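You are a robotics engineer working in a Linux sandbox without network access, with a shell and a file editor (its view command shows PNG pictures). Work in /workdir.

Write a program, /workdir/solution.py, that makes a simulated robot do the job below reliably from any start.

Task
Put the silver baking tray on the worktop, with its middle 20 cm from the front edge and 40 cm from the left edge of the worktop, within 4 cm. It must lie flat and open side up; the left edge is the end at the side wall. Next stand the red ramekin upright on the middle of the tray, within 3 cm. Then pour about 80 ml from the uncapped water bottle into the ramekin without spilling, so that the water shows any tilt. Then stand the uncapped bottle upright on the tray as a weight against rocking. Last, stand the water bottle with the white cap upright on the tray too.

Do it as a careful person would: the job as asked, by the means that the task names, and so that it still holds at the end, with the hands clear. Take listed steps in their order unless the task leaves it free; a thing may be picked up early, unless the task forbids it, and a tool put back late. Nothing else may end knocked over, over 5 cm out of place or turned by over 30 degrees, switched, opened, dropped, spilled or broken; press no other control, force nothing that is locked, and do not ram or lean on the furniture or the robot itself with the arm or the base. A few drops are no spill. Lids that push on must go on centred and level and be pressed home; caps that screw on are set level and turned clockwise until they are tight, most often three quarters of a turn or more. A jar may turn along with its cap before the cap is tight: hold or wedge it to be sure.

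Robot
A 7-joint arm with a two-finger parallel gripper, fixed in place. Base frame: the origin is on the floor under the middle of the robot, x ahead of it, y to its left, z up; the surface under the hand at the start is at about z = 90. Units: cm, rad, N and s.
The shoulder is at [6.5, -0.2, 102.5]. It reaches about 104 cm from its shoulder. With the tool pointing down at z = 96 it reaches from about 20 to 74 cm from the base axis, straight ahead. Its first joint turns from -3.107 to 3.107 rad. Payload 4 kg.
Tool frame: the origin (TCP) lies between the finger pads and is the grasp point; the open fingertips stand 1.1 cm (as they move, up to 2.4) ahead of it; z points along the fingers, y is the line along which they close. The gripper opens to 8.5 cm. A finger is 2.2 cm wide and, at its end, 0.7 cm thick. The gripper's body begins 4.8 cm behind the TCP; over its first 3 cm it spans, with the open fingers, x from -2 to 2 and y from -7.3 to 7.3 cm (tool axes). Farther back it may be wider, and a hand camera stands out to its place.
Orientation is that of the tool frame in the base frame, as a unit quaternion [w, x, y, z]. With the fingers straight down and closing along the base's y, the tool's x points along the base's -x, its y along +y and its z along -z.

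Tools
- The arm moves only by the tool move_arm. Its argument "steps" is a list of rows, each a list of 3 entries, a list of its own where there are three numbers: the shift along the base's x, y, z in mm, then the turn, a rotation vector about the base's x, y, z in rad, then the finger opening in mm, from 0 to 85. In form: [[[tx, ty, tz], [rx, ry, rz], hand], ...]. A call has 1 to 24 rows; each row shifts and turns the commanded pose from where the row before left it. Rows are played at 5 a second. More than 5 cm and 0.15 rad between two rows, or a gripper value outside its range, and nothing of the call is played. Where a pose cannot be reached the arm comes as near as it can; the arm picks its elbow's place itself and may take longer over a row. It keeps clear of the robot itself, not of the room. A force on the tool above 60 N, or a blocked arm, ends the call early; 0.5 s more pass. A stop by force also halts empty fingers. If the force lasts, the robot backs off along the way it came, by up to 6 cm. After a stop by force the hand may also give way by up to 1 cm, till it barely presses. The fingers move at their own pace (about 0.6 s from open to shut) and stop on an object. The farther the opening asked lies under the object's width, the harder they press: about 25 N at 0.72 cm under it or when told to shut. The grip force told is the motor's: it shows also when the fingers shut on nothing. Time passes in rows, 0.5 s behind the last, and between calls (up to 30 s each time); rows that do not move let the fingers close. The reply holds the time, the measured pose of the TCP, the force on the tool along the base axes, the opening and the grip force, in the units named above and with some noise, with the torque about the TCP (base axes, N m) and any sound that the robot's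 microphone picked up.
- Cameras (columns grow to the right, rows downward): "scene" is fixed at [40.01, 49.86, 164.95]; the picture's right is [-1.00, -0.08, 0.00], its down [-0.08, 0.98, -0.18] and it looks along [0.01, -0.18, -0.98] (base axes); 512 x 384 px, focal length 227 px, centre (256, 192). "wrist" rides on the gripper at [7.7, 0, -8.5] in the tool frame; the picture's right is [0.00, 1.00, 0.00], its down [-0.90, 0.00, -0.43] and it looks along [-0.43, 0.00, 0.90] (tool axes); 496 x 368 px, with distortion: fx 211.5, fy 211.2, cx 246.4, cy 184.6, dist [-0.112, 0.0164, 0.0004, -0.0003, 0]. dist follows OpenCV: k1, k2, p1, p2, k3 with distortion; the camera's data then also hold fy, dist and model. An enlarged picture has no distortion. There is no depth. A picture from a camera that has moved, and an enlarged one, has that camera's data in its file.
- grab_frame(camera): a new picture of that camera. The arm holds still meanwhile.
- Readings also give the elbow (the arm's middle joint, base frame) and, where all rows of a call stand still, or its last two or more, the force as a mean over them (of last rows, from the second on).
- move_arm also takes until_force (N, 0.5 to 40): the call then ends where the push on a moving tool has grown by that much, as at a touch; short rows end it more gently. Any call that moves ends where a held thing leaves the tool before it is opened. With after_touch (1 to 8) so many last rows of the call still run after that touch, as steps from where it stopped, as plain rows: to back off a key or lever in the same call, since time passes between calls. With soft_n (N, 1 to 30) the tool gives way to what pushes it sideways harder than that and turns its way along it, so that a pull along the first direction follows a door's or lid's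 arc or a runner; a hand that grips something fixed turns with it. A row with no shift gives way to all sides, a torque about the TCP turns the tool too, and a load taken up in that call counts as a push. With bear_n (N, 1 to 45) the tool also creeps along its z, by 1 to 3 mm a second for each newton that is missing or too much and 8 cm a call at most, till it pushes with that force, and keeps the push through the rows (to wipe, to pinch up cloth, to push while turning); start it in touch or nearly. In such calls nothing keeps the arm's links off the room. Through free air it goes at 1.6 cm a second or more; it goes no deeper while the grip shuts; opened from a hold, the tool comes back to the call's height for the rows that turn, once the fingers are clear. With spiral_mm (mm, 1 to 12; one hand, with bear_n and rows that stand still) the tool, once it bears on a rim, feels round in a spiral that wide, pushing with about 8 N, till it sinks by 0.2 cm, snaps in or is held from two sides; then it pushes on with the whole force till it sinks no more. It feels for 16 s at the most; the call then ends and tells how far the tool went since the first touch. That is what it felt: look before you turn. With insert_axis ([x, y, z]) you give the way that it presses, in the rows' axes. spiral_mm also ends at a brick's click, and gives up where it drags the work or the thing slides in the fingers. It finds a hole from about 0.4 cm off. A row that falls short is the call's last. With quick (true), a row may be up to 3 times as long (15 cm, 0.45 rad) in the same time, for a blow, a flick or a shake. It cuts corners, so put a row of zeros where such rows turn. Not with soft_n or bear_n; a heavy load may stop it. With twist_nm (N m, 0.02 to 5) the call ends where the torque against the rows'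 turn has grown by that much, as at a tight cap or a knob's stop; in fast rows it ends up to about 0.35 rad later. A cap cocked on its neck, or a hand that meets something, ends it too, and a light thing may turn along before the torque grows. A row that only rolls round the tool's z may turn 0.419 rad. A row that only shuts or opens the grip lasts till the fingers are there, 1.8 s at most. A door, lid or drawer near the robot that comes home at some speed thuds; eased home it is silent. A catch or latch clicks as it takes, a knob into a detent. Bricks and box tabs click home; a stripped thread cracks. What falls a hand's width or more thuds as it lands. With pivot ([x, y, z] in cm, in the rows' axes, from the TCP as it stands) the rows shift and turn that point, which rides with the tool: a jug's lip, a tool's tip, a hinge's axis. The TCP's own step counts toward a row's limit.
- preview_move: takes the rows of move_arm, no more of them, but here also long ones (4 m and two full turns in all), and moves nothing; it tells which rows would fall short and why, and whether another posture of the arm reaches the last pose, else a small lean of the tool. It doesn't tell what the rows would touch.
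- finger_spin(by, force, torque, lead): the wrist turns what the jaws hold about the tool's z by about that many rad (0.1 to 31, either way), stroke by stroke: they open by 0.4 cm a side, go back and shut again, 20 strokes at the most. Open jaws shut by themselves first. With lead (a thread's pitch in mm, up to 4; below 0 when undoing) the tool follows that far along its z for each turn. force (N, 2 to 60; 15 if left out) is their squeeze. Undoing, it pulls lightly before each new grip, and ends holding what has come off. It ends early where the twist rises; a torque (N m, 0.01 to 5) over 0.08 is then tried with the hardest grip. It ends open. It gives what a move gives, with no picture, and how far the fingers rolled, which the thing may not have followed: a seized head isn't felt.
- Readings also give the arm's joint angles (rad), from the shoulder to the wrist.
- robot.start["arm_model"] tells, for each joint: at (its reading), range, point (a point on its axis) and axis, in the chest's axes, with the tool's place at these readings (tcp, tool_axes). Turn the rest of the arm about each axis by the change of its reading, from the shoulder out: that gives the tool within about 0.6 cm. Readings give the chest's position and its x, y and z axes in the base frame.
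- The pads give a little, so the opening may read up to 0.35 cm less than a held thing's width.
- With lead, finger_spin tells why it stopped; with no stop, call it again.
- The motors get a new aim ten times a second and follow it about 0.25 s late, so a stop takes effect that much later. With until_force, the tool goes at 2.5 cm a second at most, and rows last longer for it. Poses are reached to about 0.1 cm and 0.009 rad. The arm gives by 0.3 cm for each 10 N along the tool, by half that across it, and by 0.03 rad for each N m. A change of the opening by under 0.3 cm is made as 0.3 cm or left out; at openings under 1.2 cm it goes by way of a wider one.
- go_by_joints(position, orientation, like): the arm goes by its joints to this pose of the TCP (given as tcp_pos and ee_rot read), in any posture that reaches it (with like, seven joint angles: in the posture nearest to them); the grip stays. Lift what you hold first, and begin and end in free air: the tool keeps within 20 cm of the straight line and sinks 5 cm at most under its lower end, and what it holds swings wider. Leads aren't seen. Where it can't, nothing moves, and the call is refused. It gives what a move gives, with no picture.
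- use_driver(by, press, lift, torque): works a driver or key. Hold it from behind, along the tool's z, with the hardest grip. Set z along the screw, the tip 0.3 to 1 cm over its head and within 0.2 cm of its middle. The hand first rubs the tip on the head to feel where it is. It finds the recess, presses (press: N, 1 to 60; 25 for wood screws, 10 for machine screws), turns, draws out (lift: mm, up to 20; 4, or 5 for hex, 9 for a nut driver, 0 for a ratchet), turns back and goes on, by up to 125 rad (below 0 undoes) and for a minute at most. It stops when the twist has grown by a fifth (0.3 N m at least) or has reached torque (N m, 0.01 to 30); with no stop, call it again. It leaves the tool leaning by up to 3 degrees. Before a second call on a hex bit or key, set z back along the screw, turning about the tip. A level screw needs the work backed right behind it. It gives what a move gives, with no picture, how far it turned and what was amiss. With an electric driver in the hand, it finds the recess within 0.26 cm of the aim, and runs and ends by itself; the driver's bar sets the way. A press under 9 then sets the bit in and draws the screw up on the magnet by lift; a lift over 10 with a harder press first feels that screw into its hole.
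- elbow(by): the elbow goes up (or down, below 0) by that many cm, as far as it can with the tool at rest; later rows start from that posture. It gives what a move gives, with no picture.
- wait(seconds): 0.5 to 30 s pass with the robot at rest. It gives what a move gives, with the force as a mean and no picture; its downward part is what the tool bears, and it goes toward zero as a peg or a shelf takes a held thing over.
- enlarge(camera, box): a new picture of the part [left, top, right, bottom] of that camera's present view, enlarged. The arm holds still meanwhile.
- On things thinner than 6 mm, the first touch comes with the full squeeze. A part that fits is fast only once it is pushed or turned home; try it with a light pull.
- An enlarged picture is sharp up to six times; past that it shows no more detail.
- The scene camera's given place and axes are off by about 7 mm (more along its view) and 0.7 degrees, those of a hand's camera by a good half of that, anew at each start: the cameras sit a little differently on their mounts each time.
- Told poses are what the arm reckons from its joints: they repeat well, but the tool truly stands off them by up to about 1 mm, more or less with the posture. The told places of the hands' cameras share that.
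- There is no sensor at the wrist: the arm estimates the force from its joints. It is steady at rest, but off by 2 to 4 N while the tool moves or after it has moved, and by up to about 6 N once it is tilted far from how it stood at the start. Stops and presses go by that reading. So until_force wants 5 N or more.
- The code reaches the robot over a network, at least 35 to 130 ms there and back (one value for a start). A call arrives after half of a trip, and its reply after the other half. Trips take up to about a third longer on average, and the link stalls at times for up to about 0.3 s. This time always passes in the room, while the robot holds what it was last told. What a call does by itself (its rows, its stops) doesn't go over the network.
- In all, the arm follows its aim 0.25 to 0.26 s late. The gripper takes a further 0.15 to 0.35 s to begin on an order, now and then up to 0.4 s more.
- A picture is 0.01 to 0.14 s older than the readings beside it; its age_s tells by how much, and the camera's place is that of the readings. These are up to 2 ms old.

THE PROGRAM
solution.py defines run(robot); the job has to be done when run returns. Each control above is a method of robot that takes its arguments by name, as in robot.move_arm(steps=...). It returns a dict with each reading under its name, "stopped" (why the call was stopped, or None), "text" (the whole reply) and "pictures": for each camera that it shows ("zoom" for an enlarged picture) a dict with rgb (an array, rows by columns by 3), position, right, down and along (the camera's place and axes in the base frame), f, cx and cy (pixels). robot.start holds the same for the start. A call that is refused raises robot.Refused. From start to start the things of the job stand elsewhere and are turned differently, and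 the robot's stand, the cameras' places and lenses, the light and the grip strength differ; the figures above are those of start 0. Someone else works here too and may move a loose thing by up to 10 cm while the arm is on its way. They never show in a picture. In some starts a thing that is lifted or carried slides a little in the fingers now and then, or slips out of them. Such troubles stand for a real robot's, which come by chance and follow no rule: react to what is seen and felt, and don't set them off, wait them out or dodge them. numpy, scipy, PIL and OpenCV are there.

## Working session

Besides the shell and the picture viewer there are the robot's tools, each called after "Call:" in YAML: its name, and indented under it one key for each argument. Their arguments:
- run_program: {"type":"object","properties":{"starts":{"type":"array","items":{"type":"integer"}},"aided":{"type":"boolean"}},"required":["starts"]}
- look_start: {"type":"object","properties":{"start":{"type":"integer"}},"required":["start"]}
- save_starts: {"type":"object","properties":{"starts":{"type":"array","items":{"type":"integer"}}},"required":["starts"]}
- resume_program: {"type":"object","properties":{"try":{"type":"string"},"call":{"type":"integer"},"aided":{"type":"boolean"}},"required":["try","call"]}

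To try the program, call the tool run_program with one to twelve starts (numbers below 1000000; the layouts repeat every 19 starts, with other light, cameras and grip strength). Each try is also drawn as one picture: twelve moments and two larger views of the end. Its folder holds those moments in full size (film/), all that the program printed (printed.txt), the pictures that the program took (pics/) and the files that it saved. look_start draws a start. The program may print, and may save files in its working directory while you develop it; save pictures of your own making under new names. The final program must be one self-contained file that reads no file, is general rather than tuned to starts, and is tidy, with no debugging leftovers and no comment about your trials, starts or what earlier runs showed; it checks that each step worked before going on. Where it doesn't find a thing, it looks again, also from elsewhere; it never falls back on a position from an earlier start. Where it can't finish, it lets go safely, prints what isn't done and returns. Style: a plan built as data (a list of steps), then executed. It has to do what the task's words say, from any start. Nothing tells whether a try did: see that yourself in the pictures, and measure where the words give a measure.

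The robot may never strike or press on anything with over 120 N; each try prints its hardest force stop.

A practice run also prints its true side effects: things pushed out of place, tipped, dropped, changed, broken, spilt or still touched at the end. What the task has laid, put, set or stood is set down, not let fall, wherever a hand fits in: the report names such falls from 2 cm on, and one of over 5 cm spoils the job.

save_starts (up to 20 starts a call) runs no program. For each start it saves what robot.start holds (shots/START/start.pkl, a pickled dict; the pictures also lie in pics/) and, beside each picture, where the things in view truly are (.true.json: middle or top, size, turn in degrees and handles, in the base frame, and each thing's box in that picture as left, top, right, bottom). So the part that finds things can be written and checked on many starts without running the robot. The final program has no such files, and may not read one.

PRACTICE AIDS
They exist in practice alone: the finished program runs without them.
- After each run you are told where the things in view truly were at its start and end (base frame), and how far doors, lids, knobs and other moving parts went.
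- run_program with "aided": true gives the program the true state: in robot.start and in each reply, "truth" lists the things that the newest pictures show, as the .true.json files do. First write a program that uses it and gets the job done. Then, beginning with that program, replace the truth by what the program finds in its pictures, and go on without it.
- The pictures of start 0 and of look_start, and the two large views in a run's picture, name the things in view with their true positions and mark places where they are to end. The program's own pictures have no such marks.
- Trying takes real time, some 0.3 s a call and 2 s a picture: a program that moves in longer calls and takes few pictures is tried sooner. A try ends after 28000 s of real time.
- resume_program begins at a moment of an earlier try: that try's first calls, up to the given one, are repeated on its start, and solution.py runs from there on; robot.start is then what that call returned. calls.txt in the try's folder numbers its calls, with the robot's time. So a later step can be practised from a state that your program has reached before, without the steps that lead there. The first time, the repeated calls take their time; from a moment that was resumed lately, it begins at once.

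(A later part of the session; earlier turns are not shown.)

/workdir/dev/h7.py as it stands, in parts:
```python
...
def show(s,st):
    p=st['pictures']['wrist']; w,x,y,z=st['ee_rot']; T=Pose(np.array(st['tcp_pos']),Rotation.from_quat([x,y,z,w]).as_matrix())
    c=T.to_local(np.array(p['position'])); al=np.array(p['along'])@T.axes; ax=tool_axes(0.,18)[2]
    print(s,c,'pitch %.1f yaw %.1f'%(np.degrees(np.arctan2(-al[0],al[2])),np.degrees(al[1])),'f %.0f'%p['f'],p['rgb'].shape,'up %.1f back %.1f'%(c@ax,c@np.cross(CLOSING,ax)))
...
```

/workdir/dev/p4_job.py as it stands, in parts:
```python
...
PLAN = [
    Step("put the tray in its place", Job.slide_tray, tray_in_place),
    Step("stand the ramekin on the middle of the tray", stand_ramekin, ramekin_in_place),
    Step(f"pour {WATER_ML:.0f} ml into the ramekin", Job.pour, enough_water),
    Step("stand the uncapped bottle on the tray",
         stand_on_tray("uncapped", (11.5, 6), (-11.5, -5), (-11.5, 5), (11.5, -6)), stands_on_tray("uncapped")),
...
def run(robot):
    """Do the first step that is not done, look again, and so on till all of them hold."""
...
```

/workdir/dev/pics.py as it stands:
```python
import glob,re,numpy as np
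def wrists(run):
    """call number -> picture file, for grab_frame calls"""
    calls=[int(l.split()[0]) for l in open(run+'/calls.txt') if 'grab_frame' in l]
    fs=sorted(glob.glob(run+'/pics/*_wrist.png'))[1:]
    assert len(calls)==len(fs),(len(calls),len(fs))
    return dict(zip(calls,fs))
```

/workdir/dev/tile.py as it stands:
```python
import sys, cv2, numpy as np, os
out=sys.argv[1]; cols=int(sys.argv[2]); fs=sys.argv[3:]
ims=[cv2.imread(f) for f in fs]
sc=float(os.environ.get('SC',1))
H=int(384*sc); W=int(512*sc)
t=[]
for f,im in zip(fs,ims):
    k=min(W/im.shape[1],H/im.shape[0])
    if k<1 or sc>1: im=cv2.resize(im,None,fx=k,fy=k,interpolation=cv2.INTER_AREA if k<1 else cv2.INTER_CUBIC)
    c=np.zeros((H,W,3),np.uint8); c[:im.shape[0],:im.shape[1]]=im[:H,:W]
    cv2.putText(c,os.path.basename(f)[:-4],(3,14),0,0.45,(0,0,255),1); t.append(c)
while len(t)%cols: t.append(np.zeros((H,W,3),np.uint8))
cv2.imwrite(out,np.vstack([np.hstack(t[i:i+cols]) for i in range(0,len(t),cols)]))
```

Call:
run_program:
  starts: [59,60,65,66,67,68]
  aided: true

```text
start 59: the program ran to its end; ended at 304 s after 174 calls; force stops 0; side effects: water tipped; spilled 263 ml or g; something was spilt; picture: runs/025_start59/film.png
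truly, at the start (base frame, cm): baking tray middle [43.1, 43.2, 90.9], turned -45.0 degrees; worktop end top [24.7, 50.2, 90.0], turned -45.0 degrees; ramekin middle [39.3, 16.7, 92.3], turned 148.0 degrees; baking sheet top [43.1, 43.2, 90.4], turned -45.0 degrees; water bottle middle [43.2, 4.3, 99.6], turned -115.0 degrees; water bottle middle [56.2, 5.7, 99.6], turned 23.0 degrees
truly, at the end (base frame, cm): baking tray middle [20.7, 46.2, 90.9], turned -45.0 degrees; worktop end top [24.7, 50.2, 90.0], turned -45.0 degrees; ramekin middle [20.6, 45.8, 92.7], turned 150.0 degrees; baking sheet top [20.7, 46.2, 90.4], turned -45.0 degrees; water bottle middle [41.2, -1.3, 93.1], turned 159.0 degrees; water bottle middle [56.2, 5.7, 99.6], turned 23.0 degrees; dial middle [-7.8, 60.1, 94.8], turned to 0.0 degrees (shut 0.0, open 355.0); kitchen timer middle [-7.8, 60.1, 91.7], turned -30.0 degrees
truly, parts that move: dial turns from 0 (shut) to 355 (open) degrees: 0 at the start, 0 to 0 on the way, 0 at the end; top tool unit drawer slides from 0 (shut) to 475 (open) mm: 0 at the start, 0 to 0 on the way, 0 at the end
! slip [-0.15  0.04  0.04  1.69 -2.97 -0.18  0.91]
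Trying again to pour 80 ml into the ramekin: the bottle has slid too far to pour from it
! slip [-0.13  0.22  0.22  1.75 -0.35  0.02  1.8 ]
! slip [-0.34  0.79  0.79  1.82 -0.15  0.16 -2.  ]
! slip [  0.5    0.34   1.35   1.89  -2.92   0.13 -16.79]
Trying again to pour 80 ml into the ramekin: the bottle has slid too far to pour from it
! slip [-0.    0.03  0.03  1.42 -0.1   0.4  -1.06]
! slip [ 0.73 -0.35  1.12  1.74 -1.17 -0.51 -9.58]
! slip [ 0.65 -0.48  0.82  1.35  0.43  0.53  0.27]
Skipped a view: the arm found no way there (it found no way there; nothing moved)
Skipped a view: the arm found no way there (it found no way there; nothing moved)
Giving up: could not find the two bottles
Not done: pour 80 ml into the ramekin
Not done: stand the uncapped bottle on the tray
Not done: stand the capped bottle on the tray

start 60: the program ran to its end; ended at 364 s after 171 calls; force stops 0; side effects: water tipped; spilled 195 ml or g; something was spilt; picture: runs/025_start60/film.png
truly, at the start (base frame, cm): baking tray middle [47.9, 48.2, 90.9], turned 134.0 degrees; worktop end top [28.3, 53.8, 90.0], turned -45.0 degrees; ramekin middle [36.3, 18.7, 92.3], turned 39.0 degrees; baking sheet top [47.9, 48.2, 90.4], turned 134.0 degrees; water bottle middle [46.7, 14.2, 99.6], turned -45.0 degrees; water bottle middle [53.7, 18.7, 99.6], turned -42.0 degrees; bottle cap middle [53.7, 18.7, 108.9], turned -42.0 degrees; bottle cap middle [62.2, -5.6, 90.7], turned -45.0 degrees
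truly, at the end (base frame, cm): baking tray middle [24.1, 49.5, 90.9], turned 135.0 degrees; worktop end top [28.3, 53.8, 90.0], turned -45.0 degrees; ramekin middle [24.0, 49.2, 92.7], turned 35.0 degrees; baking sheet top [24.1, 49.5, 90.4], turned 135.0 degrees; water bottle middle [42.6, 10.7, 93.1], turned -23.0 degrees; water bottle middle [54.4, 18.6, 99.6], turned -40.0 degrees; bottle cap middle [54.4, 18.6, 108.9], turned -40.0 degrees; dial middle [-4.3, 63.6, 94.8], turned to 0.0 degrees (shut 0.0, open 355.0); kitchen timer middle [-4.3, 63.6, 91.7], turned -30.0 degrees
truly, parts that move: dial turns from 0 (shut) to 355 (open) degrees: 0 at the start, 0 to 0 on the way, 0 at the end; top tool unit drawer slides from 0 (shut) to 475 (open) mm: 0 at the start, 0 to 0 on the way, 0 at the end
poured 63.3 offset -0.4
! slip [-0.87 -0.55 -0.55  2.25 -0.28  0.08 -1.22]
poured 63.3 offset -1.4
poured 63.3 offset 0.2
! slip [ 0.42  0.26  1.09  1.96 -0.11 -0.   -0.3 ]
! slip [-0.88 -0.03 -0.03  1.69 -0.21  0.41 -4.91]
! slip [-0.68  0.13  0.13  2.21 -0.15  0.05 -0.47]
poured 63.3 offset -0.7
poured 63.3 offset -0.4
! slip [-0.41  0.44  0.44  1.49 -0.13  0.02  0.02]
! slip [-0.58 -0.16 -0.16  1.37 -1.32 -0.13 -7.37]
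poured 63.3 offset 0.4
Trying again to pour 80 ml into the ramekin: too little water came out
! slip [-0.04  0.45  0.45  0.94  0.07  0.47  0.4 ]
! slip [ 0.11  0.73  0.95  1.62 -0.33 -0.15 -9.79]
Skipped a view: the arm found no way there (it found no way there; nothing moved)
Skipped a view: the arm found no way there (it found no way there; nothing moved)
Giving up: could not find the two bottles
Not done: pour 80 ml into the ramekin
Not done: stand the uncapped bottle on the tray
Not done: stand the capped bottle on the tray

start 65: the program ran to its end; ended at 286 s after 153 calls; force stops 0; side effects: none; picture: runs/025_start65/film.png
truly, at the start (base frame, cm): baking tray middle [46.7, 39.6, 90.9], turned -45.0 degrees; worktop end top [28.3, 46.7, 90.0], turned -45.0 degrees; ramekin middle [34.2, 10.1, 92.3], turned -19.0 degrees; baking sheet top [46.7, 39.6, 90.4], turned -45.0 degrees; water bottle middle [48.2, 2.8, 99.6], turned 119.0 degrees; water bottle middle [67.4, 0.4, 99.6], turned 97.0 degrees; bottle cap middle [67.4, 0.4, 108.9], turned 97.0 degrees
truly, at the end (base frame, cm): baking tray middle [23.9, 42.7, 90.9], turned -44.0 degrees; worktop end top [28.3, 46.7, 90.0], turned -45.0 degrees; ramekin middle [23.7, 42.7, 92.7], turned -14.0 degrees; baking sheet top [23.9, 42.7, 90.4], turned -44.0 degrees; water bottle middle [36.2, 38.6, 100.0], turned 161.0 degrees; water bottle middle [28.4, 29.7, 100.0], turned 165.0 degrees; bottle cap middle [28.4, 29.7, 109.3], turned 165.0 degrees; dial middle [-4.2, 56.6, 94.8], turned to 0.0 degrees (shut 0.0, open 355.0); kitchen timer middle [-4.2, 56.6, 91.7], turned -30.0 degrees
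truly, parts that move: dial turns from 0 (shut) to 355 (open) degrees: 0 at the start, 0 to 0 on the way, 0 at the end; right tin cupboard door turns from 0 (shut) to 85 (open) degrees: 0 at the start, 0 to 0 on the way, 0 at the end; top tool unit drawer slides from 0 (shut) to 475 (open) mm: 0 at the start, 0 to 0 on the way, 0 at the end; microwave timer dial turns from 0 (shut) to 300 (open) degrees: 0 at the start, 0 to 0 on the way, 0 at the end; microwave power dial turns from 0 (shut) to 180 (open) degrees: 180 at the start, 180 to 180 on the way, 180 at the end
poured 68.8 offset -0.8
poured 82.9 offset -1.0

start 66: the program ran to its end; ended at 319 s after 182 calls; force stops 0; side effects: none; picture: runs/025_start66/film.png
truly, at the start (base frame, cm): baking tray middle [46.7, 46.7, 90.9], turned -45.0 degrees; worktop end top [28.3, 53.8, 90.0], turned -45.0 degrees; ramekin middle [34.3, 22.1, 92.3], turned -103.0 degrees; baking sheet top [46.7, 46.7, 90.4], turned -45.0 degrees; water bottle middle [48.9, 7.1, 99.6], turned -180.0 degrees; water bottle middle [67.6, 3.3, 99.6], turned 178.0 degrees; dial middle [-4.3, 63.6, 94.8], turned to 0.0 degrees (shut 0.0, open 355.0); kitchen timer middle [-4.3, 63.6, 91.7], turned -30.0 degrees
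truly, at the end (base frame, cm): baking tray middle [24.0, 49.6, 90.9], turned -45.0 degrees; worktop end top [28.3, 53.8, 90.0], turned -45.0 degrees; ramekin middle [24.0, 49.3, 92.7], turned -106.0 degrees; baking sheet top [24.0, 49.6, 90.4], turned -45.0 degrees; water bottle middle [36.4, 45.5, 100.0], turned -138.0 degrees; water bottle middle [28.1, 36.8, 100.0], turned -125.0 degrees; bottle cap middle [28.1, 36.8, 109.3], turned -125.0 degrees; dial middle [-4.3, 63.6, 94.8], turned to 0.0 degrees (shut 0.0, open 355.0); kitchen timer middle [-4.3, 63.6, 91.7], turned -30.0 degrees
truly, parts that move: dial turns from 0 (shut) to 355 (open) degrees: 0 at the start, 0 to 0 on the way, 0 at the end; top tool unit drawer slides from 0 (shut) to 475 (open) mm: 0 at the start, 0 to 0 on the way, 0 at the end; microwave timer dial turns from 0 (shut) to 300 (open) degrees: 0 at the start, 0 to 0 on the way, 0 at the end
poured 67.0 offset -0.7
poured 86.5 offset -1.1
Trying again to stand the capped bottle on the tray: the capped bottle is no longer before the fingers

start 67: the program ran to its end; ended at 399 s after 204 calls; force stops 0; side effects: none; picture: runs/025_start67/film.png
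truly, at the start (base frame, cm): baking tray middle [54.4, 43.7, 90.9], turned -44.0 degrees; worktop end top [31.8, 50.2, 90.0], turned -45.0 degrees; ramekin middle [41.9, 17.4, 92.3], turned -130.0 degrees; baking sheet top [54.4, 43.7, 90.4], turned -44.0 degrees; water bottle middle [53.0, 10.1, 99.6], turned 41.0 degrees; water bottle middle [62.9, 4.2, 99.6], turned -154.0 degrees; bottle cap middle [62.9, 4.2, 108.9], turned -154.0 degrees
truly, at the end (base frame, cm): baking tray middle [27.4, 45.8, 90.9], turned -45.0 degrees; worktop end top [31.8, 50.2, 90.0], turned -45.0 degrees; ramekin middle [27.1, 45.3, 92.7], turned -129.0 degrees; baking sheet top [27.4, 45.8, 90.4], turned -45.0 degrees; water bottle middle [39.6, 41.6, 100.0], turned 83.0 degrees; water bottle middle [62.9, 4.2, 99.6], turned -154.0 degrees; dial middle [-0.7, 60.1, 94.8], turned to 0.0 degrees (shut 0.0, open 355.0); kitchen timer middle [-0.7, 60.1, 91.7], turned -30.0 degrees
truly, parts that move: dial turns from 0 (shut) to 355 (open) degrees: 0 at the start, 0 to 0 on the way, 0 at the end; top tool unit drawer slides from 0 (shut) to 475 (open) mm: 0 at the start, 0 to 0 on the way, 0 at the end; microwave timer dial turns from 0 (shut) to 300 (open) degrees: 0 at the start, 0 to 0 on the way, 0 at the end
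poured 63.3 offset -0.4
poured 85.0 offset -0.7
Trying again to stand the capped bottle on the tray: the capped bottle is no longer before the fingers
Trying again to stand the capped bottle on the tray: the capped bottle is no longer before the fingers
Trying again to stand the capped bottle on the tray: the capped bottle is no longer before the fingers
Trying again to stand the capped bottle on the tray: the capped bottle is no longer before the fingers
Trying again to stand the capped bottle on the tray: the capped bottle is no longer before the fingers
Not done: stand the capped bottle on the tray

start 68: the program ran to its end; ended at 447 s after 233 calls; force stops 0; side effects: none; picture: runs/025_start68/film.png
truly, at the start (base frame, cm): baking tray middle [50.2, 43.2, 90.9], turned -45.0 degrees; worktop end top [31.8, 50.2, 90.0], turned -45.0 degrees; ramekin middle [38.0, 19.9, 92.3], turned 146.0 degrees; baking sheet top [50.2, 43.2, 90.4], turned -45.0 degrees; water bottle middle [46.0, 9.5, 99.6], turned 20.0 degrees; water bottle middle [59.9, 4.5, 99.6], turned 62.0 degrees; bottle cap middle [59.9, 4.5, 108.9], turned 62.0 degrees
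truly, at the end (base frame, cm): baking tray middle [27.5, 46.1, 90.9], turned -45.0 degrees; worktop end top [31.8, 50.2, 90.0], turned -45.0 degrees; ramekin middle [27.4, 45.8, 92.7], turned 145.0 degrees; baking sheet top [27.5, 46.1, 90.4], turned -45.0 degrees; water bottle middle [39.9, 41.8, 100.0], turned 47.0 degrees; water bottle middle [31.6, 33.5, 100.0], turned 106.0 degrees; bottle cap middle [31.6, 33.5, 109.3], turned 106.0 degrees; dial middle [-0.7, 60.1, 94.8], turned to 0.0 degrees (shut 0.0, open 355.0); kitchen timer middle [-0.7, 60.1, 91.7], turned -30.0 degrees
truly, parts that move: dial turns from 0 (shut) to 355 (open) degrees: 0 at the start, 0 to 0 on the way, 0 at the end; top tool unit drawer slides from 0 (shut) to 475 (open) mm: 0 at the start, 0 to 0 on the way, 0 at the end; microwave timer dial turns from 0 (shut) to 300 (open) degrees: 0 at the start, 0 to 0 on the way, 0 at the end; second tool unit drawer slides from 0 (shut) to 475 (open) mm: 0 at the start, 0 to 0 on the way, 0 at the end
! slip [-0.27  0.2   0.2   2.04 -0.66  0.16  3.41]
poured 45.9 offset -0.2
! slip [ 0.12  0.51  0.76  1.16 -0.43  0.23 -5.52]
poured 45.9 offset 0.1
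! slip [-0.27 -0.07 -0.07  0.74  0.5   0.79 -7.66]
! slip [-0.22  0.09  0.09  2.08 -0.04 -1.23  0.45]
poured 45.9 offset 0.4
Trying again to pour 80 ml into the ramekin: the bottle has slid too far to pour from it
poured 65.4 offset -0.6
poured 81.2 offset -0.6
! slip [-0.19 -0.38 -0.38  1.05 -3.95  0.07 -0.23]
```

```bash
cd /workdir; cat > dev/showlog.py <<'E'
import sys,re
"""compact log: joins hold/slip lines with their true-est line"""
L=open(sys.argv[1]+'/log.txt').read().splitlines(); lo=int(sys.argv[2]) if len(sys.argv)>2 else 0; hi=int(sys.argv[3]) if len(sys.argv)>3 else 10**6
out=[]
for l in L:
    n=int(l.split()[1])
    if not lo<=n<=hi or 'confirm' in l or 'chose' in l or 'pin [' in l and 'None' not in l: continue
    l=re.sub(r'\s+',' ',l).replace('[ ','[').replace(' ]',']')
    if 'true-est' in l: out[-1]+=' |'+l.split('true-est')[1].replace('grip h','h')
    else: out.append(l)
print('\n'.join(out))
E
python3 dev/showlog.py runs/025_start59 43
```

```text
 114 43 survey 2 tray [20.57 45.96] -45.1 [20.59 46.16] [43.13 4.65] [56.31 6.02] [0.69 0.67]
 114 43 pour 80 ml into the ramekin
 128 58 grip 57.0 5.92 10.2
 132 60 grip 54.9 5.83 17.4 | [-0.09 0.37 0.07] tilt 0 est 0.0 h 9.1
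 134 63 ! slip [-0.15 0.04 0.04 1.69 -2.97 -0.18 0.91] | [-0.04 0.31 0.04] tilt 1 est 1.0 h 12.1
 137 65 hold [0.38 1.08] | [-0.03 0.29 0.1] tilt 0 est 0.5 h 12.1
 138 67 hold [0.42 1.09] | [0.05 0.26 0.06] tilt 0 est 0.3 h 12.1
 140 69 hold [0.41 1.08] | [0.06 0.26 0.08] tilt 0 est 0.3 h 12.1
 140 69 level 14.44 386 ml 92/37
 142 71 hold [0.25 1.16 1.66 1.67 0.02 0. 0.43] | [0. 0.33 0.11] tilt 0 est 0.4 h 12.1
 144 73 hold [0.25 1.05 1.55 1.59 0. 0.01 0.26] | [0.05 0.26 0.1] tilt 0 est 0.3 h 12.1
 147 75 hold [0.07 1.16 1.29 1.32 0.03 -0. 0.67] | [-0.01 0.34 0.02] tilt 0 est 0.7 h 12.1
 150 77 hold [0.29 1.15 1.72 1.77 0.02 0.01 0.44] | [-0.01 0.33 0.04] tilt 0 est 0.4 h 12.1
 152 79 hold [0.22 1.09 1.54 1.55 0.01 0. 0.42] | [0.02 0.28 0.08] tilt 0 est 0.0 h 12.1
 155 81 hold [0.3 1.09 1.69 1.74 0.02 0.01 0.39] | [0.05 0.29 -0.05] tilt 0 est 0.6 h 12.1
 158 83 hold [0.2 1.09 1.48 1.5 0. 0.01 0.14] | [0.02 0.26 0.06] tilt 0 est 0.0 h 12.1
 160 85 hold [0.25 1.16 1.66 1.74 0.01 0.01 0.33] | [0. 0.32 0.08] tilt 0 est 0.2 h 12.1
 163 87 hold [0.08 1.14 1.3 1.32 0.03 0. 0.61] | [0.03 0.29 0.03] tilt 0 est 0.4 h 12.1
 165 89 hold [0.22 1.13 1.58 1.62 -0. 0.01 0.] | [0.06 0.3 0.05] tilt 0 est 0.0 h 12.1
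 168 91 hold [0.25 1.15 1.66 1.68 0.02 0. 0.41] | [0.03 0.27 0.05] tilt 0 est 0.7 h 12.1
 170 93 hold [0.42 1.06] | [0.01 0.31 0.12] tilt 0 est 0.4 h 12.1
 175 94 set down 6 [-0.03 0.11 -0.04] [-1.1, 1.7, -4.6]
 188 99 true move water bottle [43.2 4.4 103.7] -> [43.2 4.5 99.6] tilt 0 tcp [22.84 20.1 127.01]
 196 101 survey 2 tray [20.58 46.01] -45.2 [20.58 46.19] [43.12 4.91] [56.32 6.01] [0.67 0.66]
 196 101 pour 80 ml into the ramekin
 210 116 grip 57.0 5.92 11.3
 213 118 grip 55.2 5.83 17.3 | [-0.07 0.34 0.06] tilt 0 est 0.1 h 9.0
 214 121 ! slip [-0.13 0.22 0.22 1.75 -0.35 0.02 1.8] | [-0.08 0.38 0.08] tilt 2 est 2.4 h 9.3
 217 123 ! slip [-0.34 0.79 0.79 1.82 -0.15 0.16 -2.] | [0.1 0.21 0.07] tilt 0 est 2.0 h 9.5
 220 125 hold [0.55 0.61] | [0.05 0.28 0.1] tilt 2 est 0.9 h 9.5
 222 127 hold [0.54 0.59] | [0.1 0.23 0.05] tilt 2 est 0.7 h 9.5
 222 127 level 14.80 396 ml 286/15
 224 129 hold [0.48 0.53] | [0.08 0.24 0.06] tilt 2 est 0.0 h 9.5
 225 131 hold [0.47 0.55] | [0.05 0.25 0.01] tilt 2 est 0.5 h 9.5
 227 133 hold [0.43 0.36 1.21 1.46 -2.81 0.75 -23.59] | [0.12 0.27 0.1] tilt 2 est 0.8 h 9.5
 230 135 hold [0.5 0.43] | [0.08 0.26 0.02] tilt 2 est 0.0 h 9.5
 231 137 hold [0.48 0.39 1.36 1.62 -2.76 0.36 -18.79] | [0.09 0.24 -0.01] tilt 2 est 0.6 h 9.5
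 234 139 ! slip [0.5 0.34 1.35 1.89 -2.92 0.13 -16.79] | [2.83 0.98 0.06] tilt 2 est 16.8 h 12.3
 237 141 hold [0.88 -0.03 1.73 1.76 0.08 0.12 -1.15] | [2.88 1.05 0.06] tilt 19 est 0.6 h 12.3
 240 143 hold [0.91 -0.03 1.79 1.81 0.14 0.14 -0.05] | [2.9 1.05 -0.05] tilt 19 est 0.5 h 12.3
 243 145 ! slip [-0. 0.03 0.03 1.42 -0.1 0.4 -1.06] | [2.7 0.69 0.04] tilt 20 est 0.9 h 12.4
 246 147 hold [0.71 -0.02 1.4 1.43 -1.13 -0.44 -10.29] | [2.71 0.68 -0.01] tilt 21 est 0.0 h 12.4
 250 149 hold [0.79 -0.14 1.45 1.79 -1.12 -0.44 -10.12] | [2.71 0.73 0.1] tilt 21 est 0.5 h 12.4
 253 151 ! slip [0.73 -0.35 1.12 1.74 -1.17 -0.51 -9.58] | [3.74 1.44 0.03] tilt 21 est 9.3 h 13.5
 256 153 ! slip [0.65 -0.48 0.82 1.35 0.43 0.53 0.27] | [3.21 0.88 0.08] tilt 30 est 0.0 h 13.1
 259 155 hold [0.7 -0.08 1.32 1.4 0.19 0.22 0.36] | [3.21 0.89 0.02] tilt 30 est 0.6 h 13.1
 262 157 hold [0.68 -0.02 1.34 1.61 0.19 0.21 0.43] | [3.27 0.89 0.05] tilt 30 est 0.5 h 13.1
 269 158 set down 6 [-0.03 0.04 -1.53] [1.0, 1.3, -5.3]
 283 163 true move water bottle [42.9 4.1 107.] -> [41.2 -1.3 93.1] tilt 90 tcp [22.88 20.17 127.02]
 291 165 survey misses the two bottles
 294 167 survey misses the two bottles
 299 169 survey misses the two bottles
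```

```bash
cd /workdir; python3 dev/showlog.py runs/025_start60 43
```

```text
 112 43 survey 2 tray [24.04 49.12] -45.2 [24. 49.36] [46.44 13.97] [53.57 18.51] [0.68 0.63]
 112 43 pour 80 ml into the ramekin
 126 58 grip 57.0 6.04 12.9
 129 60 grip 55.7 6.0 17.0 | [0.04 -0.17 0.08] tilt 0 est 0.0 h 9.0
 131 63 hold [0.84 1.12] | [-0.03 -0.18 0.04] tilt 0 est 0.0 h 9.0
 133 65 hold [0.85 1.12] | [-0.01 -0.17 0.04] tilt 0 est 0.0 h 9.0
 133 65 level 14.44 386 ml 274/12
 136 67 hold [0.85 1.11] | [0.05 -0.11 0.09] tilt 0 est 0.4 h 9.0
 137 69 hold [0.84 0.97] | [0.04 -0.17 0.08] tilt 0 est 0.0 h 9.0
 139 71 hold [0.82 0.81] | [0.02 -0.15 0.04] tilt 0 est 0.3 h 9.0
 141 73 hold [0.83 0.63] | [0.05 -0.12 0.05] tilt 0 est 0.4 h 9.0
 144 75 hold [0.82 0.65] | [-0.04 -0.12 0.04] tilt 45 est 45.1 h 9.0
 144 75 ramekin [-0.06 -0.3 0.] 0.754756869691791
 147 77 hold [0.82 0.52] | [-0.04 -0.2 0.03] tilt 66 est 66.0 h 9.0
 147 77 pour az 116 doubt 1.5 brink 66.0 final 79.0
 169 85 hold [0.81 0.64] | [0.03 -0.13 0.] tilt 0 est 0.0 h 9.0
 169 85 level 12.10 323 ml 234/85
 169 85 poured 63.3 offset -0.4
 172 87 ! slip [-0.87 -0.55 -0.55 2.25 -0.28 0.08 -1.22] | [0.08 -0.31 0.04] tilt 44 est 45.9 h 9.3
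 172 87 ramekin [0.06 0.06 0.] 0.4728384306936553
 177 89 hold [0.72 0.52] | [0.08 -0.3 0.06] tilt 70 est 71.9 h 9.3
 177 89 pour az 116 doubt 2.5 brink 72.0 final 77.6
 195 96 hold [0.8 0.56] | [0.15 -0.18 0.04] tilt 2 est 0.6 h 9.3
 195 96 level 12.22 326 ml 254/107
 195 96 poured 63.3 offset -1.4
 198 98 hold [0.78 0.64] | [0.08 -0.2 0.06] tilt 43 est 44.7 h 9.3
 198 98 ramekin [-0.06 -0.06 0.] 0.6879475911458334
 202 100 hold [0.72 0.49] | [0.07 -0.24 0.04] tilt 70 est 71.6 h 9.3
 202 100 pour az 116 doubt 0.0 brink 71.1 final 79.1
 221 107 hold [0.51 0.42] | [0.04 -0.31 0.04] tilt 3 est 0.0 h 9.3
 221 107 level 12.18 325 ml 253/92
 221 107 poured 63.3 offset 0.2
 224 109 ! slip [0.42 0.26 1.09 1.96 -0.11 -0. -0.3] | [0.23 -0.3 0.01] tilt 42 est 44.8 h 9.4
 224 109 ramekin [0. -0.06 0.] 0.5491211631081321
 229 111 ! slip [-0.88 -0.03 -0.03 1.69 -0.21 0.41 -4.91] | [0.45 -0.69 0.05] tilt 68 est 78.1 h 9.7
 229 111 pour az 116 doubt 2.5 brink 72.6 final 78.2
 248 118 ! slip [-0.68 0.13 0.13 2.21 -0.15 0.05 -0.47] | [0.56 -0.59 -0.01] tilt 10 est 0.8 h 9.8
 248 118 level 12.64 338 ml 278/44
 248 118 poured 63.3 offset -0.7
 252 120 hold [0.3 0.85 1.46 1.56 0.06 -0.07 1.7] | [0.55 -0.65 0.01] tilt 34 est 44.6 h 9.8
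 252 120 ramekin [0. 0.12 0.] 0.7359304717092803
 257 122 hold [0.47 0.73] | [0.53 -0.65 0.08] tilt 61 est 72.2 h 9.8
 257 122 pour az 116 doubt 1.3 brink 71.7 final 78.5
 276 129 hold [0.77 0.66] | [0.51 -0.58 0.03] tilt 11 est 0.4 h 9.8
 276 129 level 12.64 338 ml 272/56
 276 129 poured 63.3 offset -0.4
 279 131 ! slip [-0.41 0.44 0.44 1.49 -0.13 0.02 0.02] | [0.59 -0.61 0.05] tilt 34 est 44.7 h 10.0
 279 131 ramekin [0.06 0. 0.] 0.6682089025324042
 284 133 hold [0.37 0.75] | [0.58 -0.72 0.01] tilt 61 est 72.5 h 10.0
 284 133 pour az 116 doubt 0.7 brink 72.0 final 79.4
 303 140 ! slip [-0.58 -0.16 -0.16 1.37 -1.32 -0.13 -7.37] | [1.62 -0.39 0.03] tilt 15 est 7.7 h 11.3
 303 140 level 13.30 356 ml 231/86
 303 140 poured 63.3 offset 0.4
 305 142 ! slip [-0.04 0.45 0.45 0.94 0.07 0.47 0.4] | [1.52 -0.76 0.05] tilt 23 est 0.0 h 11.2
 308 144 hold [0.25 0.61 1.11 1.11 0. 0. 0.] | [1.52 -0.81 0.06] tilt 23 est 0.3 h 11.2
 311 146 hold [0.1 0.63 0.84 0.86 -0.02 0. -0.1] | [1.56 -0.82 0.06] tilt 23 est 0.3 h 11.2
 314 148 ! slip [0.11 0.73 0.95 1.62 -0.33 -0.15 -9.79] | [1.91 -0.59 0.11] tilt 23 est 9.6 h 11.5
 317 150 hold [0.42 0.41] | [1.93 -0.53 0.02] tilt 32 est 0.0 h 11.5
 318 152 hold [0.25 0.49 0.98 1.06 -0.02 0.33 -6.35] | [1.93 -0.61 0.07] tilt 32 est 0.0 h 11.5
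 322 154 hold [0.25 0.49 0.98 1.28 -0.03 0.32 -6.37] | [1.92 -0.58 0.1] tilt 33 est 0.0 h 11.5
 329 155 set down 6 [0.1 0.06 -1.48] [-1.9, 0.2, -6.8]
 342 160 true move water bottle [46.7 14.7 105.6] -> [42.6 10.7 93.1] tilt 90 tcp [26.29 23.35 126.95]
 350 162 survey misses the two bottles
 353 164 survey misses the two bottles
 359 166 survey misses the two bottles
```

```bash
cd /workdir; python3 dev/showlog.py runs/025_start68 43 | grep -v " hold" ; python3 dev/showlog.py runs/025_start66 100 | grep -v " hold"; grep "pin" runs/025_start67/log.txt | tail -8; grep "pin" runs/025_start6[568]/log.txt | cut -d: -f2 | tr -s ' ' | paste - - - 
```

```text
 113 43 survey 2 tray [27.49 45.81] -45.5 [27.5 46.04] [46.01 9.5] [59.79 4.4] [0.69 0.66]
 113 43 pour 80 ml into the ramekin
 127 58 grip 57.0 5.96 8.5
 130 60 grip 54.5 5.89 15.7 | [-0.06 -0.07 0.05] tilt 0 est 0.4 h 9.1
 134 65 level 14.44 386 ml 206/27
 136 67 ! slip [-0.27 0.2 0.2 2.04 -0.66 0.16 3.41] | [0.05 -0.21 0.08] tilt 3 est 3.1 h 9.7
 146 75 ramekin [0. -0.18 0.] 0.7383109006014738
 150 77 pour az 111 doubt 2.5 brink 66.0 final 78.0
 172 84 level 12.74 340 ml 321/38
 172 84 poured 45.9 offset -0.2
 175 86 ramekin [-0.06 -0.06 0.] 0.7255244977546461
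 181 88 ! slip [0.12 0.51 0.76 1.16 -0.43 0.23 -5.52] | [0.46 -0.47 -0.02] tilt 71 est 76.9 h 10.2
 181 88 pour az 111 doubt 2.5 brink 71.0 final 77.8
 201 95 level 13.16 352 ml 322/42
 201 95 poured 45.9 offset 0.1
 204 97 ramekin [0. 0. 0.] 0.48463523749149207
 209 99 ! slip [-0.27 -0.07 -0.07 0.74 0.5 0.79 -7.66] | [-0.1 -1.3 0.01] tilt 60 est 79.2 h 9.8
 209 99 pour az 111 doubt 2.5 brink 71.3 final 78.1
 229 106 ! slip [-0.22 0.09 0.09 2.08 -0.04 -1.23 0.45] | [0.16 -0.27 -0.02] tilt 5 est 0.6 h 9.8
 229 106 level 12.88 344 ml 321/46
 229 106 poured 45.9 offset 0.4
 242 117 set down 6 [0.03 0.08 -0.05] [2.9, -0.6, -2.3]
 256 122 true move water bottle [46.1 9.7 103.8] -> [46.3 10.4 99.6] tilt 0 tcp [26.37 23.39 127.05]
 263 124 survey 2 tray [27.51 45.76] -45.5 [27.52 46.02] [46.45 10.38] [59.79 4.43] [0.69 0.66]
 263 124 pour 80 ml into the ramekin
 278 139 grip 57.0 5.96 8.2
 281 141 grip 54.4 5.89 15.6 | [-0.04 -0.17 0.08] tilt 0 est 0.8 h 9.0
 285 146 level 12.74 340 ml 311/14
 295 156 ramekin [-0.06 -0.12 0.] 0.7113841663707386
 299 158 pour az 111 doubt 1.5 brink 71.2 final 79.0
 318 165 level 12.02 321 ml 127/56
 318 165 poured 65.4 offset -0.6
 321 167 ramekin [0. -0.12 0.] 0.6601684454715613
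 324 169 pour az 111 doubt 0.0 brink 72.0 final 79.9
 343 176 level 11.44 305 ml 146/53
 343 176 poured 81.2 offset -0.6
 343 176 stand the uncapped bottle on the tray
 351 181 set down 6 [0.02 -0.04 0.03] [5.4, -0.3, 0.9]
 364 186 true move water bottle [39.8 41.8 103.6] -> [39.9 41.8 100.] tilt 0 tcp [26.31 23.34 126.99]
 371 188 survey 2 tray [27.52 45.84] -45.5 [27.53 46.02] [40.19 41.84] [59.83 4.41] [0.72 0.67]
 371 188 stand the capped bottle on the tray
 386 203 grip 57.0 6.0 9.7
 389 205 grip 54.8 5.91 16.3 | [0.07 -0.14 0.02] tilt 0 est 0.0 h 9.1
 391 208 ! slip [-0.19 -0.38 -0.38 1.05 -3.95 0.07 -0.23] | [0.1 -0.29 0.03] tilt 0 est 0.8 h 13.0
 419 223 set down 6 [0.05 0.13 -0.07] [3.2, 0.0, -2.0]
 432 228 true move water bottle [31.6 33.3 103.8] -> [31.6 33.5 100.] tilt 0 tcp [26.34 23.34 127.01]
 440 230 survey 2 tray [27.52 45.8] -45.6 [27.53 45.93] [40.17 41.77] [31.95 34.48] [0.72 0.52]
 195 102 level 11.30 301 ml 196/93
 195 102 poured 86.5 offset -1.1
 195 102 stand the uncapped bottle on the tray
 202 107 set down 6 [0.04 -0.01 0.03] [0.7, -0.3, -0.5]
 214 112 true move water bottle [36.2 45.6 103.6] -> [36.4 45.5 100.] tilt 0 tcp [26.27 23.33 127.01]
 222 114 survey 2 tray [23.98 49.36] -45.2 [23.95 49.56] [36.47 45.65] [67.59 3.18] [0.61 0.63]
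 222 114 stand the capped bottle on the tray
 234 129 grip 57.0 6.07 11.3
 238 131 grip 55.2 6.01 15.2
 238 132 pin [0.76 -0.04] None
 258 139 survey 2 tray [23.99 49.37] -45.0 [23.93 49.56] [36.5 45.65] [67.54 3.23] [0.6 0.64]
 258 139 stand the capped bottle on the tray
 271 154 grip 57.0 6.07 11.3
 274 156 grip 55.2 6.01 16.1 | [0.05 -0.19 -0.02] tilt 0 est 0.4 h 9.0
 291 172 set down 6 [0. 0.07 -0.01] [1.8, 1.0, -0.1]
 304 177 true move water bottle [28.1 36.8 103.7] -> [28.1 36.8 100.] tilt 0 tcp [26.28 23.35 126.97]
 312 179 survey 2 tray [24.01 49.37] -45.1 [24. 49.44] [36.48 45.66] [28.26 36.85] [0.61 0.55]
  145  65   pin [1.2  0.94] [-0.07  0.16  0.12]
  249 122   pin [ 0.89 -0.01] None
  279 139   pin [ 0.91 -0.01] None
  309 156   pin [ 0.85 -0.06] None
  339 173   pin [ 0.92 -0.01] None
  368 190   pin [0.84 0.31] [-0.2   0.54  0.12]
  370 192   pin [0.88 0.34] [-0.43 -0.6   0.18]
  371 194   pin [0.96 0.02] None
 50 16 pinch 1.12	 87 32 pinch 0.69	 124 53 pin [1.1 0.94] [-0.27 -0.59 0.37]
 125 55 pin [1.18 0.85] [-0.22 -0.54 0.35]	 126 57 pin [1.21 0.77] [-0.14 -0.42 0.36]	 132 61 pin [1.15 0.82] [ 0.07 -0.19 0.36]
 232 120 pin [0.61 0.94] [0.26 0.45 0.38]	 234 122 pin [0.6 0.88] [0.19 0.37 0.38]	 235 124 pin [0.65 0.81] [-0.03 -0.23 0.43]
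 241 128 pin [0.64 0.84] [0.25 0.03 0.4 ]	 47 16 pinch 1.12	 84 32 pinch 0.63
 119 53 pin [0.96 0.96] [-0.18 -0.4 0.06]	 120 55 pin [1.04 0.91] [-0.14 -0.16 -0.06]	 121 57 pin [1.24 0.87] [-0.12 -0.2 -0.03]
 130 63 pin [1.25 0.82] [ 0.05 0.13 -0.1 ]	 230 124 pin [0.61 0.95] [ 0. -0.01 0.01]	 231 126 pin [0.66 0.9 ] [0.01 0.04 0.03]
 232 128 pin [0.73 0.82] [-0.04 -0.02 -0.02]	 238 132 pin [ 0.76 -0.04] None	 266 149 pin [0.58 0.95] [-0.01 -0.04 0. ]
 267 151 pin [0.76 0.91] [-0.01 -0.02 -0.03]	 269 153 pin [0.77 0.86] [-0.02 0.01 0.01]	 274 157 pin [0.79 0.83] [ 0.11 0.26 -0.07]
 46 16 pinch 1.13	 84 32 pinch 0.69	 122 53 pin [1.16 0.95] [-0.06 -0.18 -0. ]
 123 55 pin [1.29 0.91] [-0.06 -0.14 -0. ]	 124 57 pin [1.31 0.79] [-0.1 -0.12 0.02]	 130 61 pin [1.32 0.8 ] [0.05 0.16 0. ]
 272 134 pin [1.12 0.95] [-0.03 -0.15 -0.02]	 274 136 pin [1.33 0.92] [-0.06 -0.23 0.03]	 275 138 pin [1.34 0.81] [-0.04 -0.18 0.01]
 281 142 pin [1.33 0.85] [ 0.07 0.11 -0.02]	 380 198 pin [0.95 0.94] [-0.2 -0.21 0.04]	 382 200 pin [1.05 0.9 ] [-0.23 -0.21 0.05]
 383 202 pin [1.07 0.84] [-0.17 -0.14 0.05]	 389 206 pin [1.07 0.84] [0.11 0.1 0.01]	
```

```bash
cd /workdir; cat > dev/show.py <<'E'
import sys,subprocess,os
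sys.path.insert(0,'/workdir/dev')
from pics import wrists
# show.py cols scale run:call,call,... run:call...
fs=[]
for a in sys.argv[3:]:
    r,c=a.split(':'); W=wrists('/workdir/runs/'+r); fs+=[W[int(x)] for x in c.split(',')]
subprocess.run(['python3','/workdir/dev/tile.py','/tmp/a.png',sys.argv[1],*fs],env=dict(os.environ,SC=sys.argv[2]))
E
python3 dev/show.py 4 1 025_start60:61,77,87,111,118,140 025_start59:119,139 025_start68:63,75 025_start67:115,117
```

```text
Traceback (most recent call last):
  File "/workdir/dev/show.py", line 7, in <module>
    r,c=a.split(':'); W=wrists('/workdir/runs/'+r); fs+=[W[int(x)] for x in c.split(',')]
                                                         ~^^^^^^^^
KeyError: 115
```

```bash
cd /workdir; python3 dev/show.py 4 1 025_start60:61,77,87,111,118,140 025_start59:119,139 025_start68:99,208 025_start67:122,194
```

```text
(no output)
```

View /tmp/a.png

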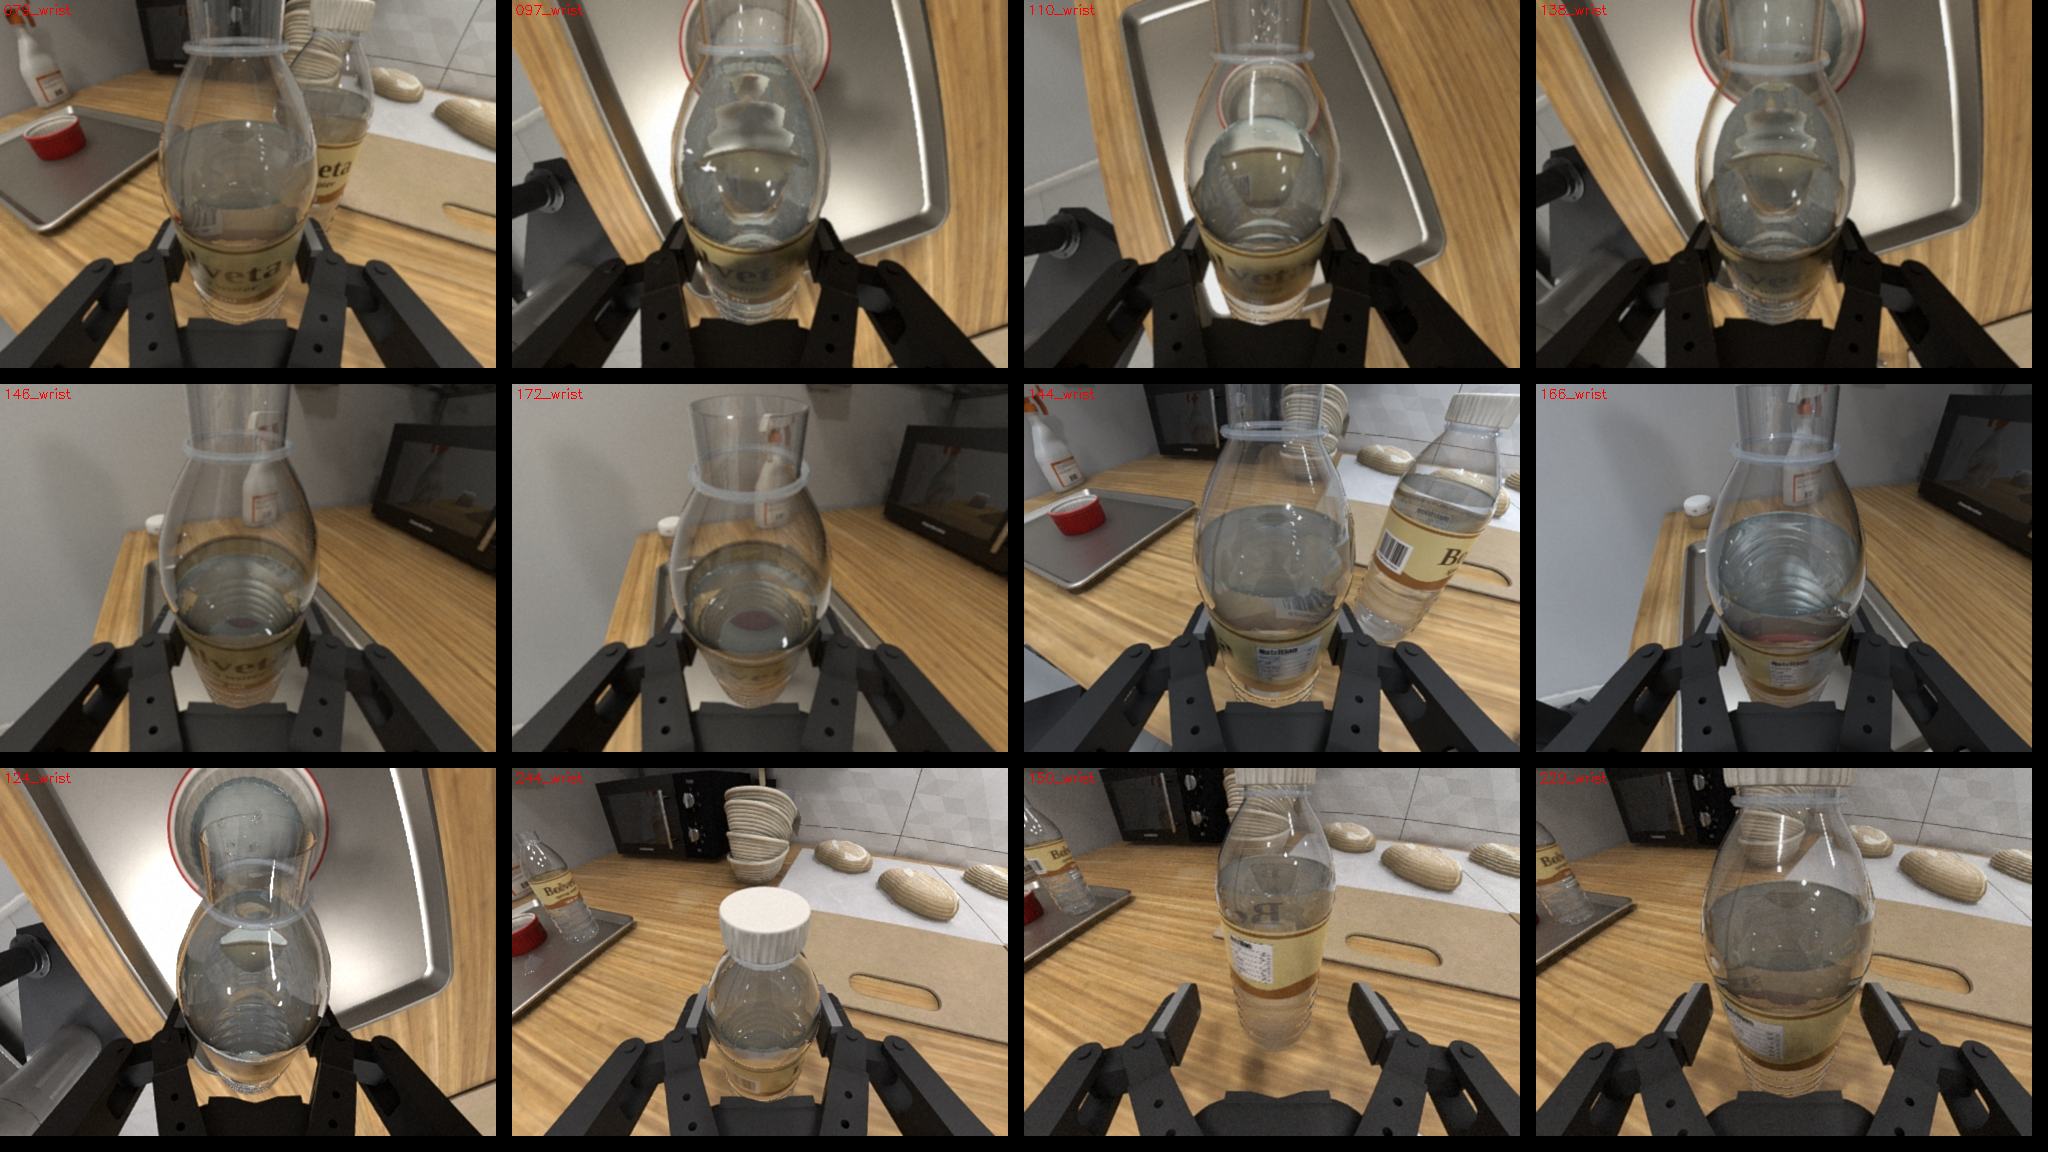

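```bash
cd /workdir
cat dev/x_flow.py; cat dev/lib.py | grep -n "def zoom_at" -A14; grep -h "pour az" runs/025_start6[5678]/log.txt runs/024*/log.txt
```

```text
import sys; sys.path.insert(0,'/workdir/dev')
from p4_job import *
import pickle
def run(robot):
    st=dict(robot.start)
    D=pickle.load(open('/workdir/runs/015_start44/data.pkl','rb'))['start']
    for k in('arm_model','pictures'): st.setdefault(k,D[k]); 
    st['pictures']=D['pictures']
    class R:
        start=st; Refused=robot.Refused
        def __getattr__(s,k): return getattr(robot,k)
    job=Job(R()); arm=job.arm; arm.opening=float(OPENING)
    az=azimuth_of(arm.pose.axes[:,2]); job.scene.feet['ramekin']=np.array([24.1,49.3,90.4])
    job.load=Load('uncapped',-9*tool_axes(0.,18)[2],18.,[])
    job.tilt(az,0,45,20); job.tilt(az,45,66,10)
    t=66
    for nxt in (68,70,72,74,76,78,80):
        p=job.pouring_pose(az,nxt); t=nxt
        arm.play([p,p,p],20,40); F=[arm.reading.get('mean force',[0,0,np.nan])[2]]; t0=arm.reading['t']
        for i in range(8):
            arm.wait(0.5); F.append(arm.reading['mean force'][2])
        F=np.array(F); print(t,'F0 %.2f'%F[0],np.round(102*(F[1:]-F[0])),'dt %.2f'%((arm.reading['t']-t0)/8))
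    job.tilt(az,t,54,15); job.tilt(az,54,0,20); arm.wait(2)
    robot.grab_frame(camera='wrist')
66:def zoom_at(robot,cam,pic,P,half):
67-    d=np.array(P,float)-pic['position']; z=d@pic['along']; x=d@pic['right']/z; y=d@pic['down']/z
68-    if 'dist' in pic:
69-        r2=x*x+y*y; k=1+pic['dist'][0]*r2+pic['dist'][1]*r2*r2; x*=k;y*=k
70-    u=pic['cx']+pic['f']*x; v=pic['cy']+pic['f']*y; h=half*pic['f']/z
71-    H,W=pic['rgb'].shape[:2]
72-    return robot.enlarge(camera=cam,box=[int(max(0,u-h*4/3)),int(max(0,v-h)),int(min(W,u+h*4/3)),int(min(H,v+h))])
73-def posture(kin,p,R):
74-    p=np.array(p,float); w=p-31*R[:,2]-[6.5,0,102.5]; az=np.arctan2(w[1],w[0]); D=min(np.linalg.norm(w),72)
75-    q4=np.arccos(np.clip((D*D-42**2-31.4**2)/(2*42*31.4),-1,1)); q2=np.arctan2(np.hypot(w[0],w[1]),w[2])-np.arctan2(31.4*np.sin(q4),42+31.4*np.cos(q4))
76-    seeds=[np.array([az,q2,0,q4,a,1.3,b]) for a in(-1.6,-.8,0,.8,1.6) for b in np.arange(-2.5,2.6,1)]
77-    q=min(seeds,key=lambda q:-np.trace(kin.fk(q)[1].T@R))
78-    W=np.diag([1,1,.02,1,1,1,1])
79-    for k in range(60):
80-        pp,RR,P,A=kin.fk(q); e=np.r_[p-pp,20*logR(R@RR.T)]
  149  79   pour az 113 doubt 1.5 brink 66.2 final 79.1
  177  91   pour az 113 doubt 0.0 brink 72.1 final 79.8
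  148  83   pour az 116 doubt 1.5 brink 65.7 final 78.9
  176  95   pour az 116 doubt 0.0 brink 71.9 final 79.7
  163  81   pour az 111 doubt 1.5 brink 66.0 final 79.0
  192  93   pour az 111 doubt 0.0 brink 72.0 final 80.1
  150  77   pour az 111 doubt 2.5 brink 66.0 final 78.0
  181  88   pour az 111 doubt 2.5 brink 71.0 final 77.8
  209  99   pour az 111 doubt 2.5 brink 71.3 final 78.1
  299 158   pour az 111 doubt 1.5 brink 71.2 final 79.0
  324 169   pour az 111 doubt 0.0 brink 72.0 final 79.9
  144  75   pour az 117 doubt 1.5 brink 65.6 final 78.9
  172  87   pour az 117 doubt 0.0 brink 71.9 final 80.2
```

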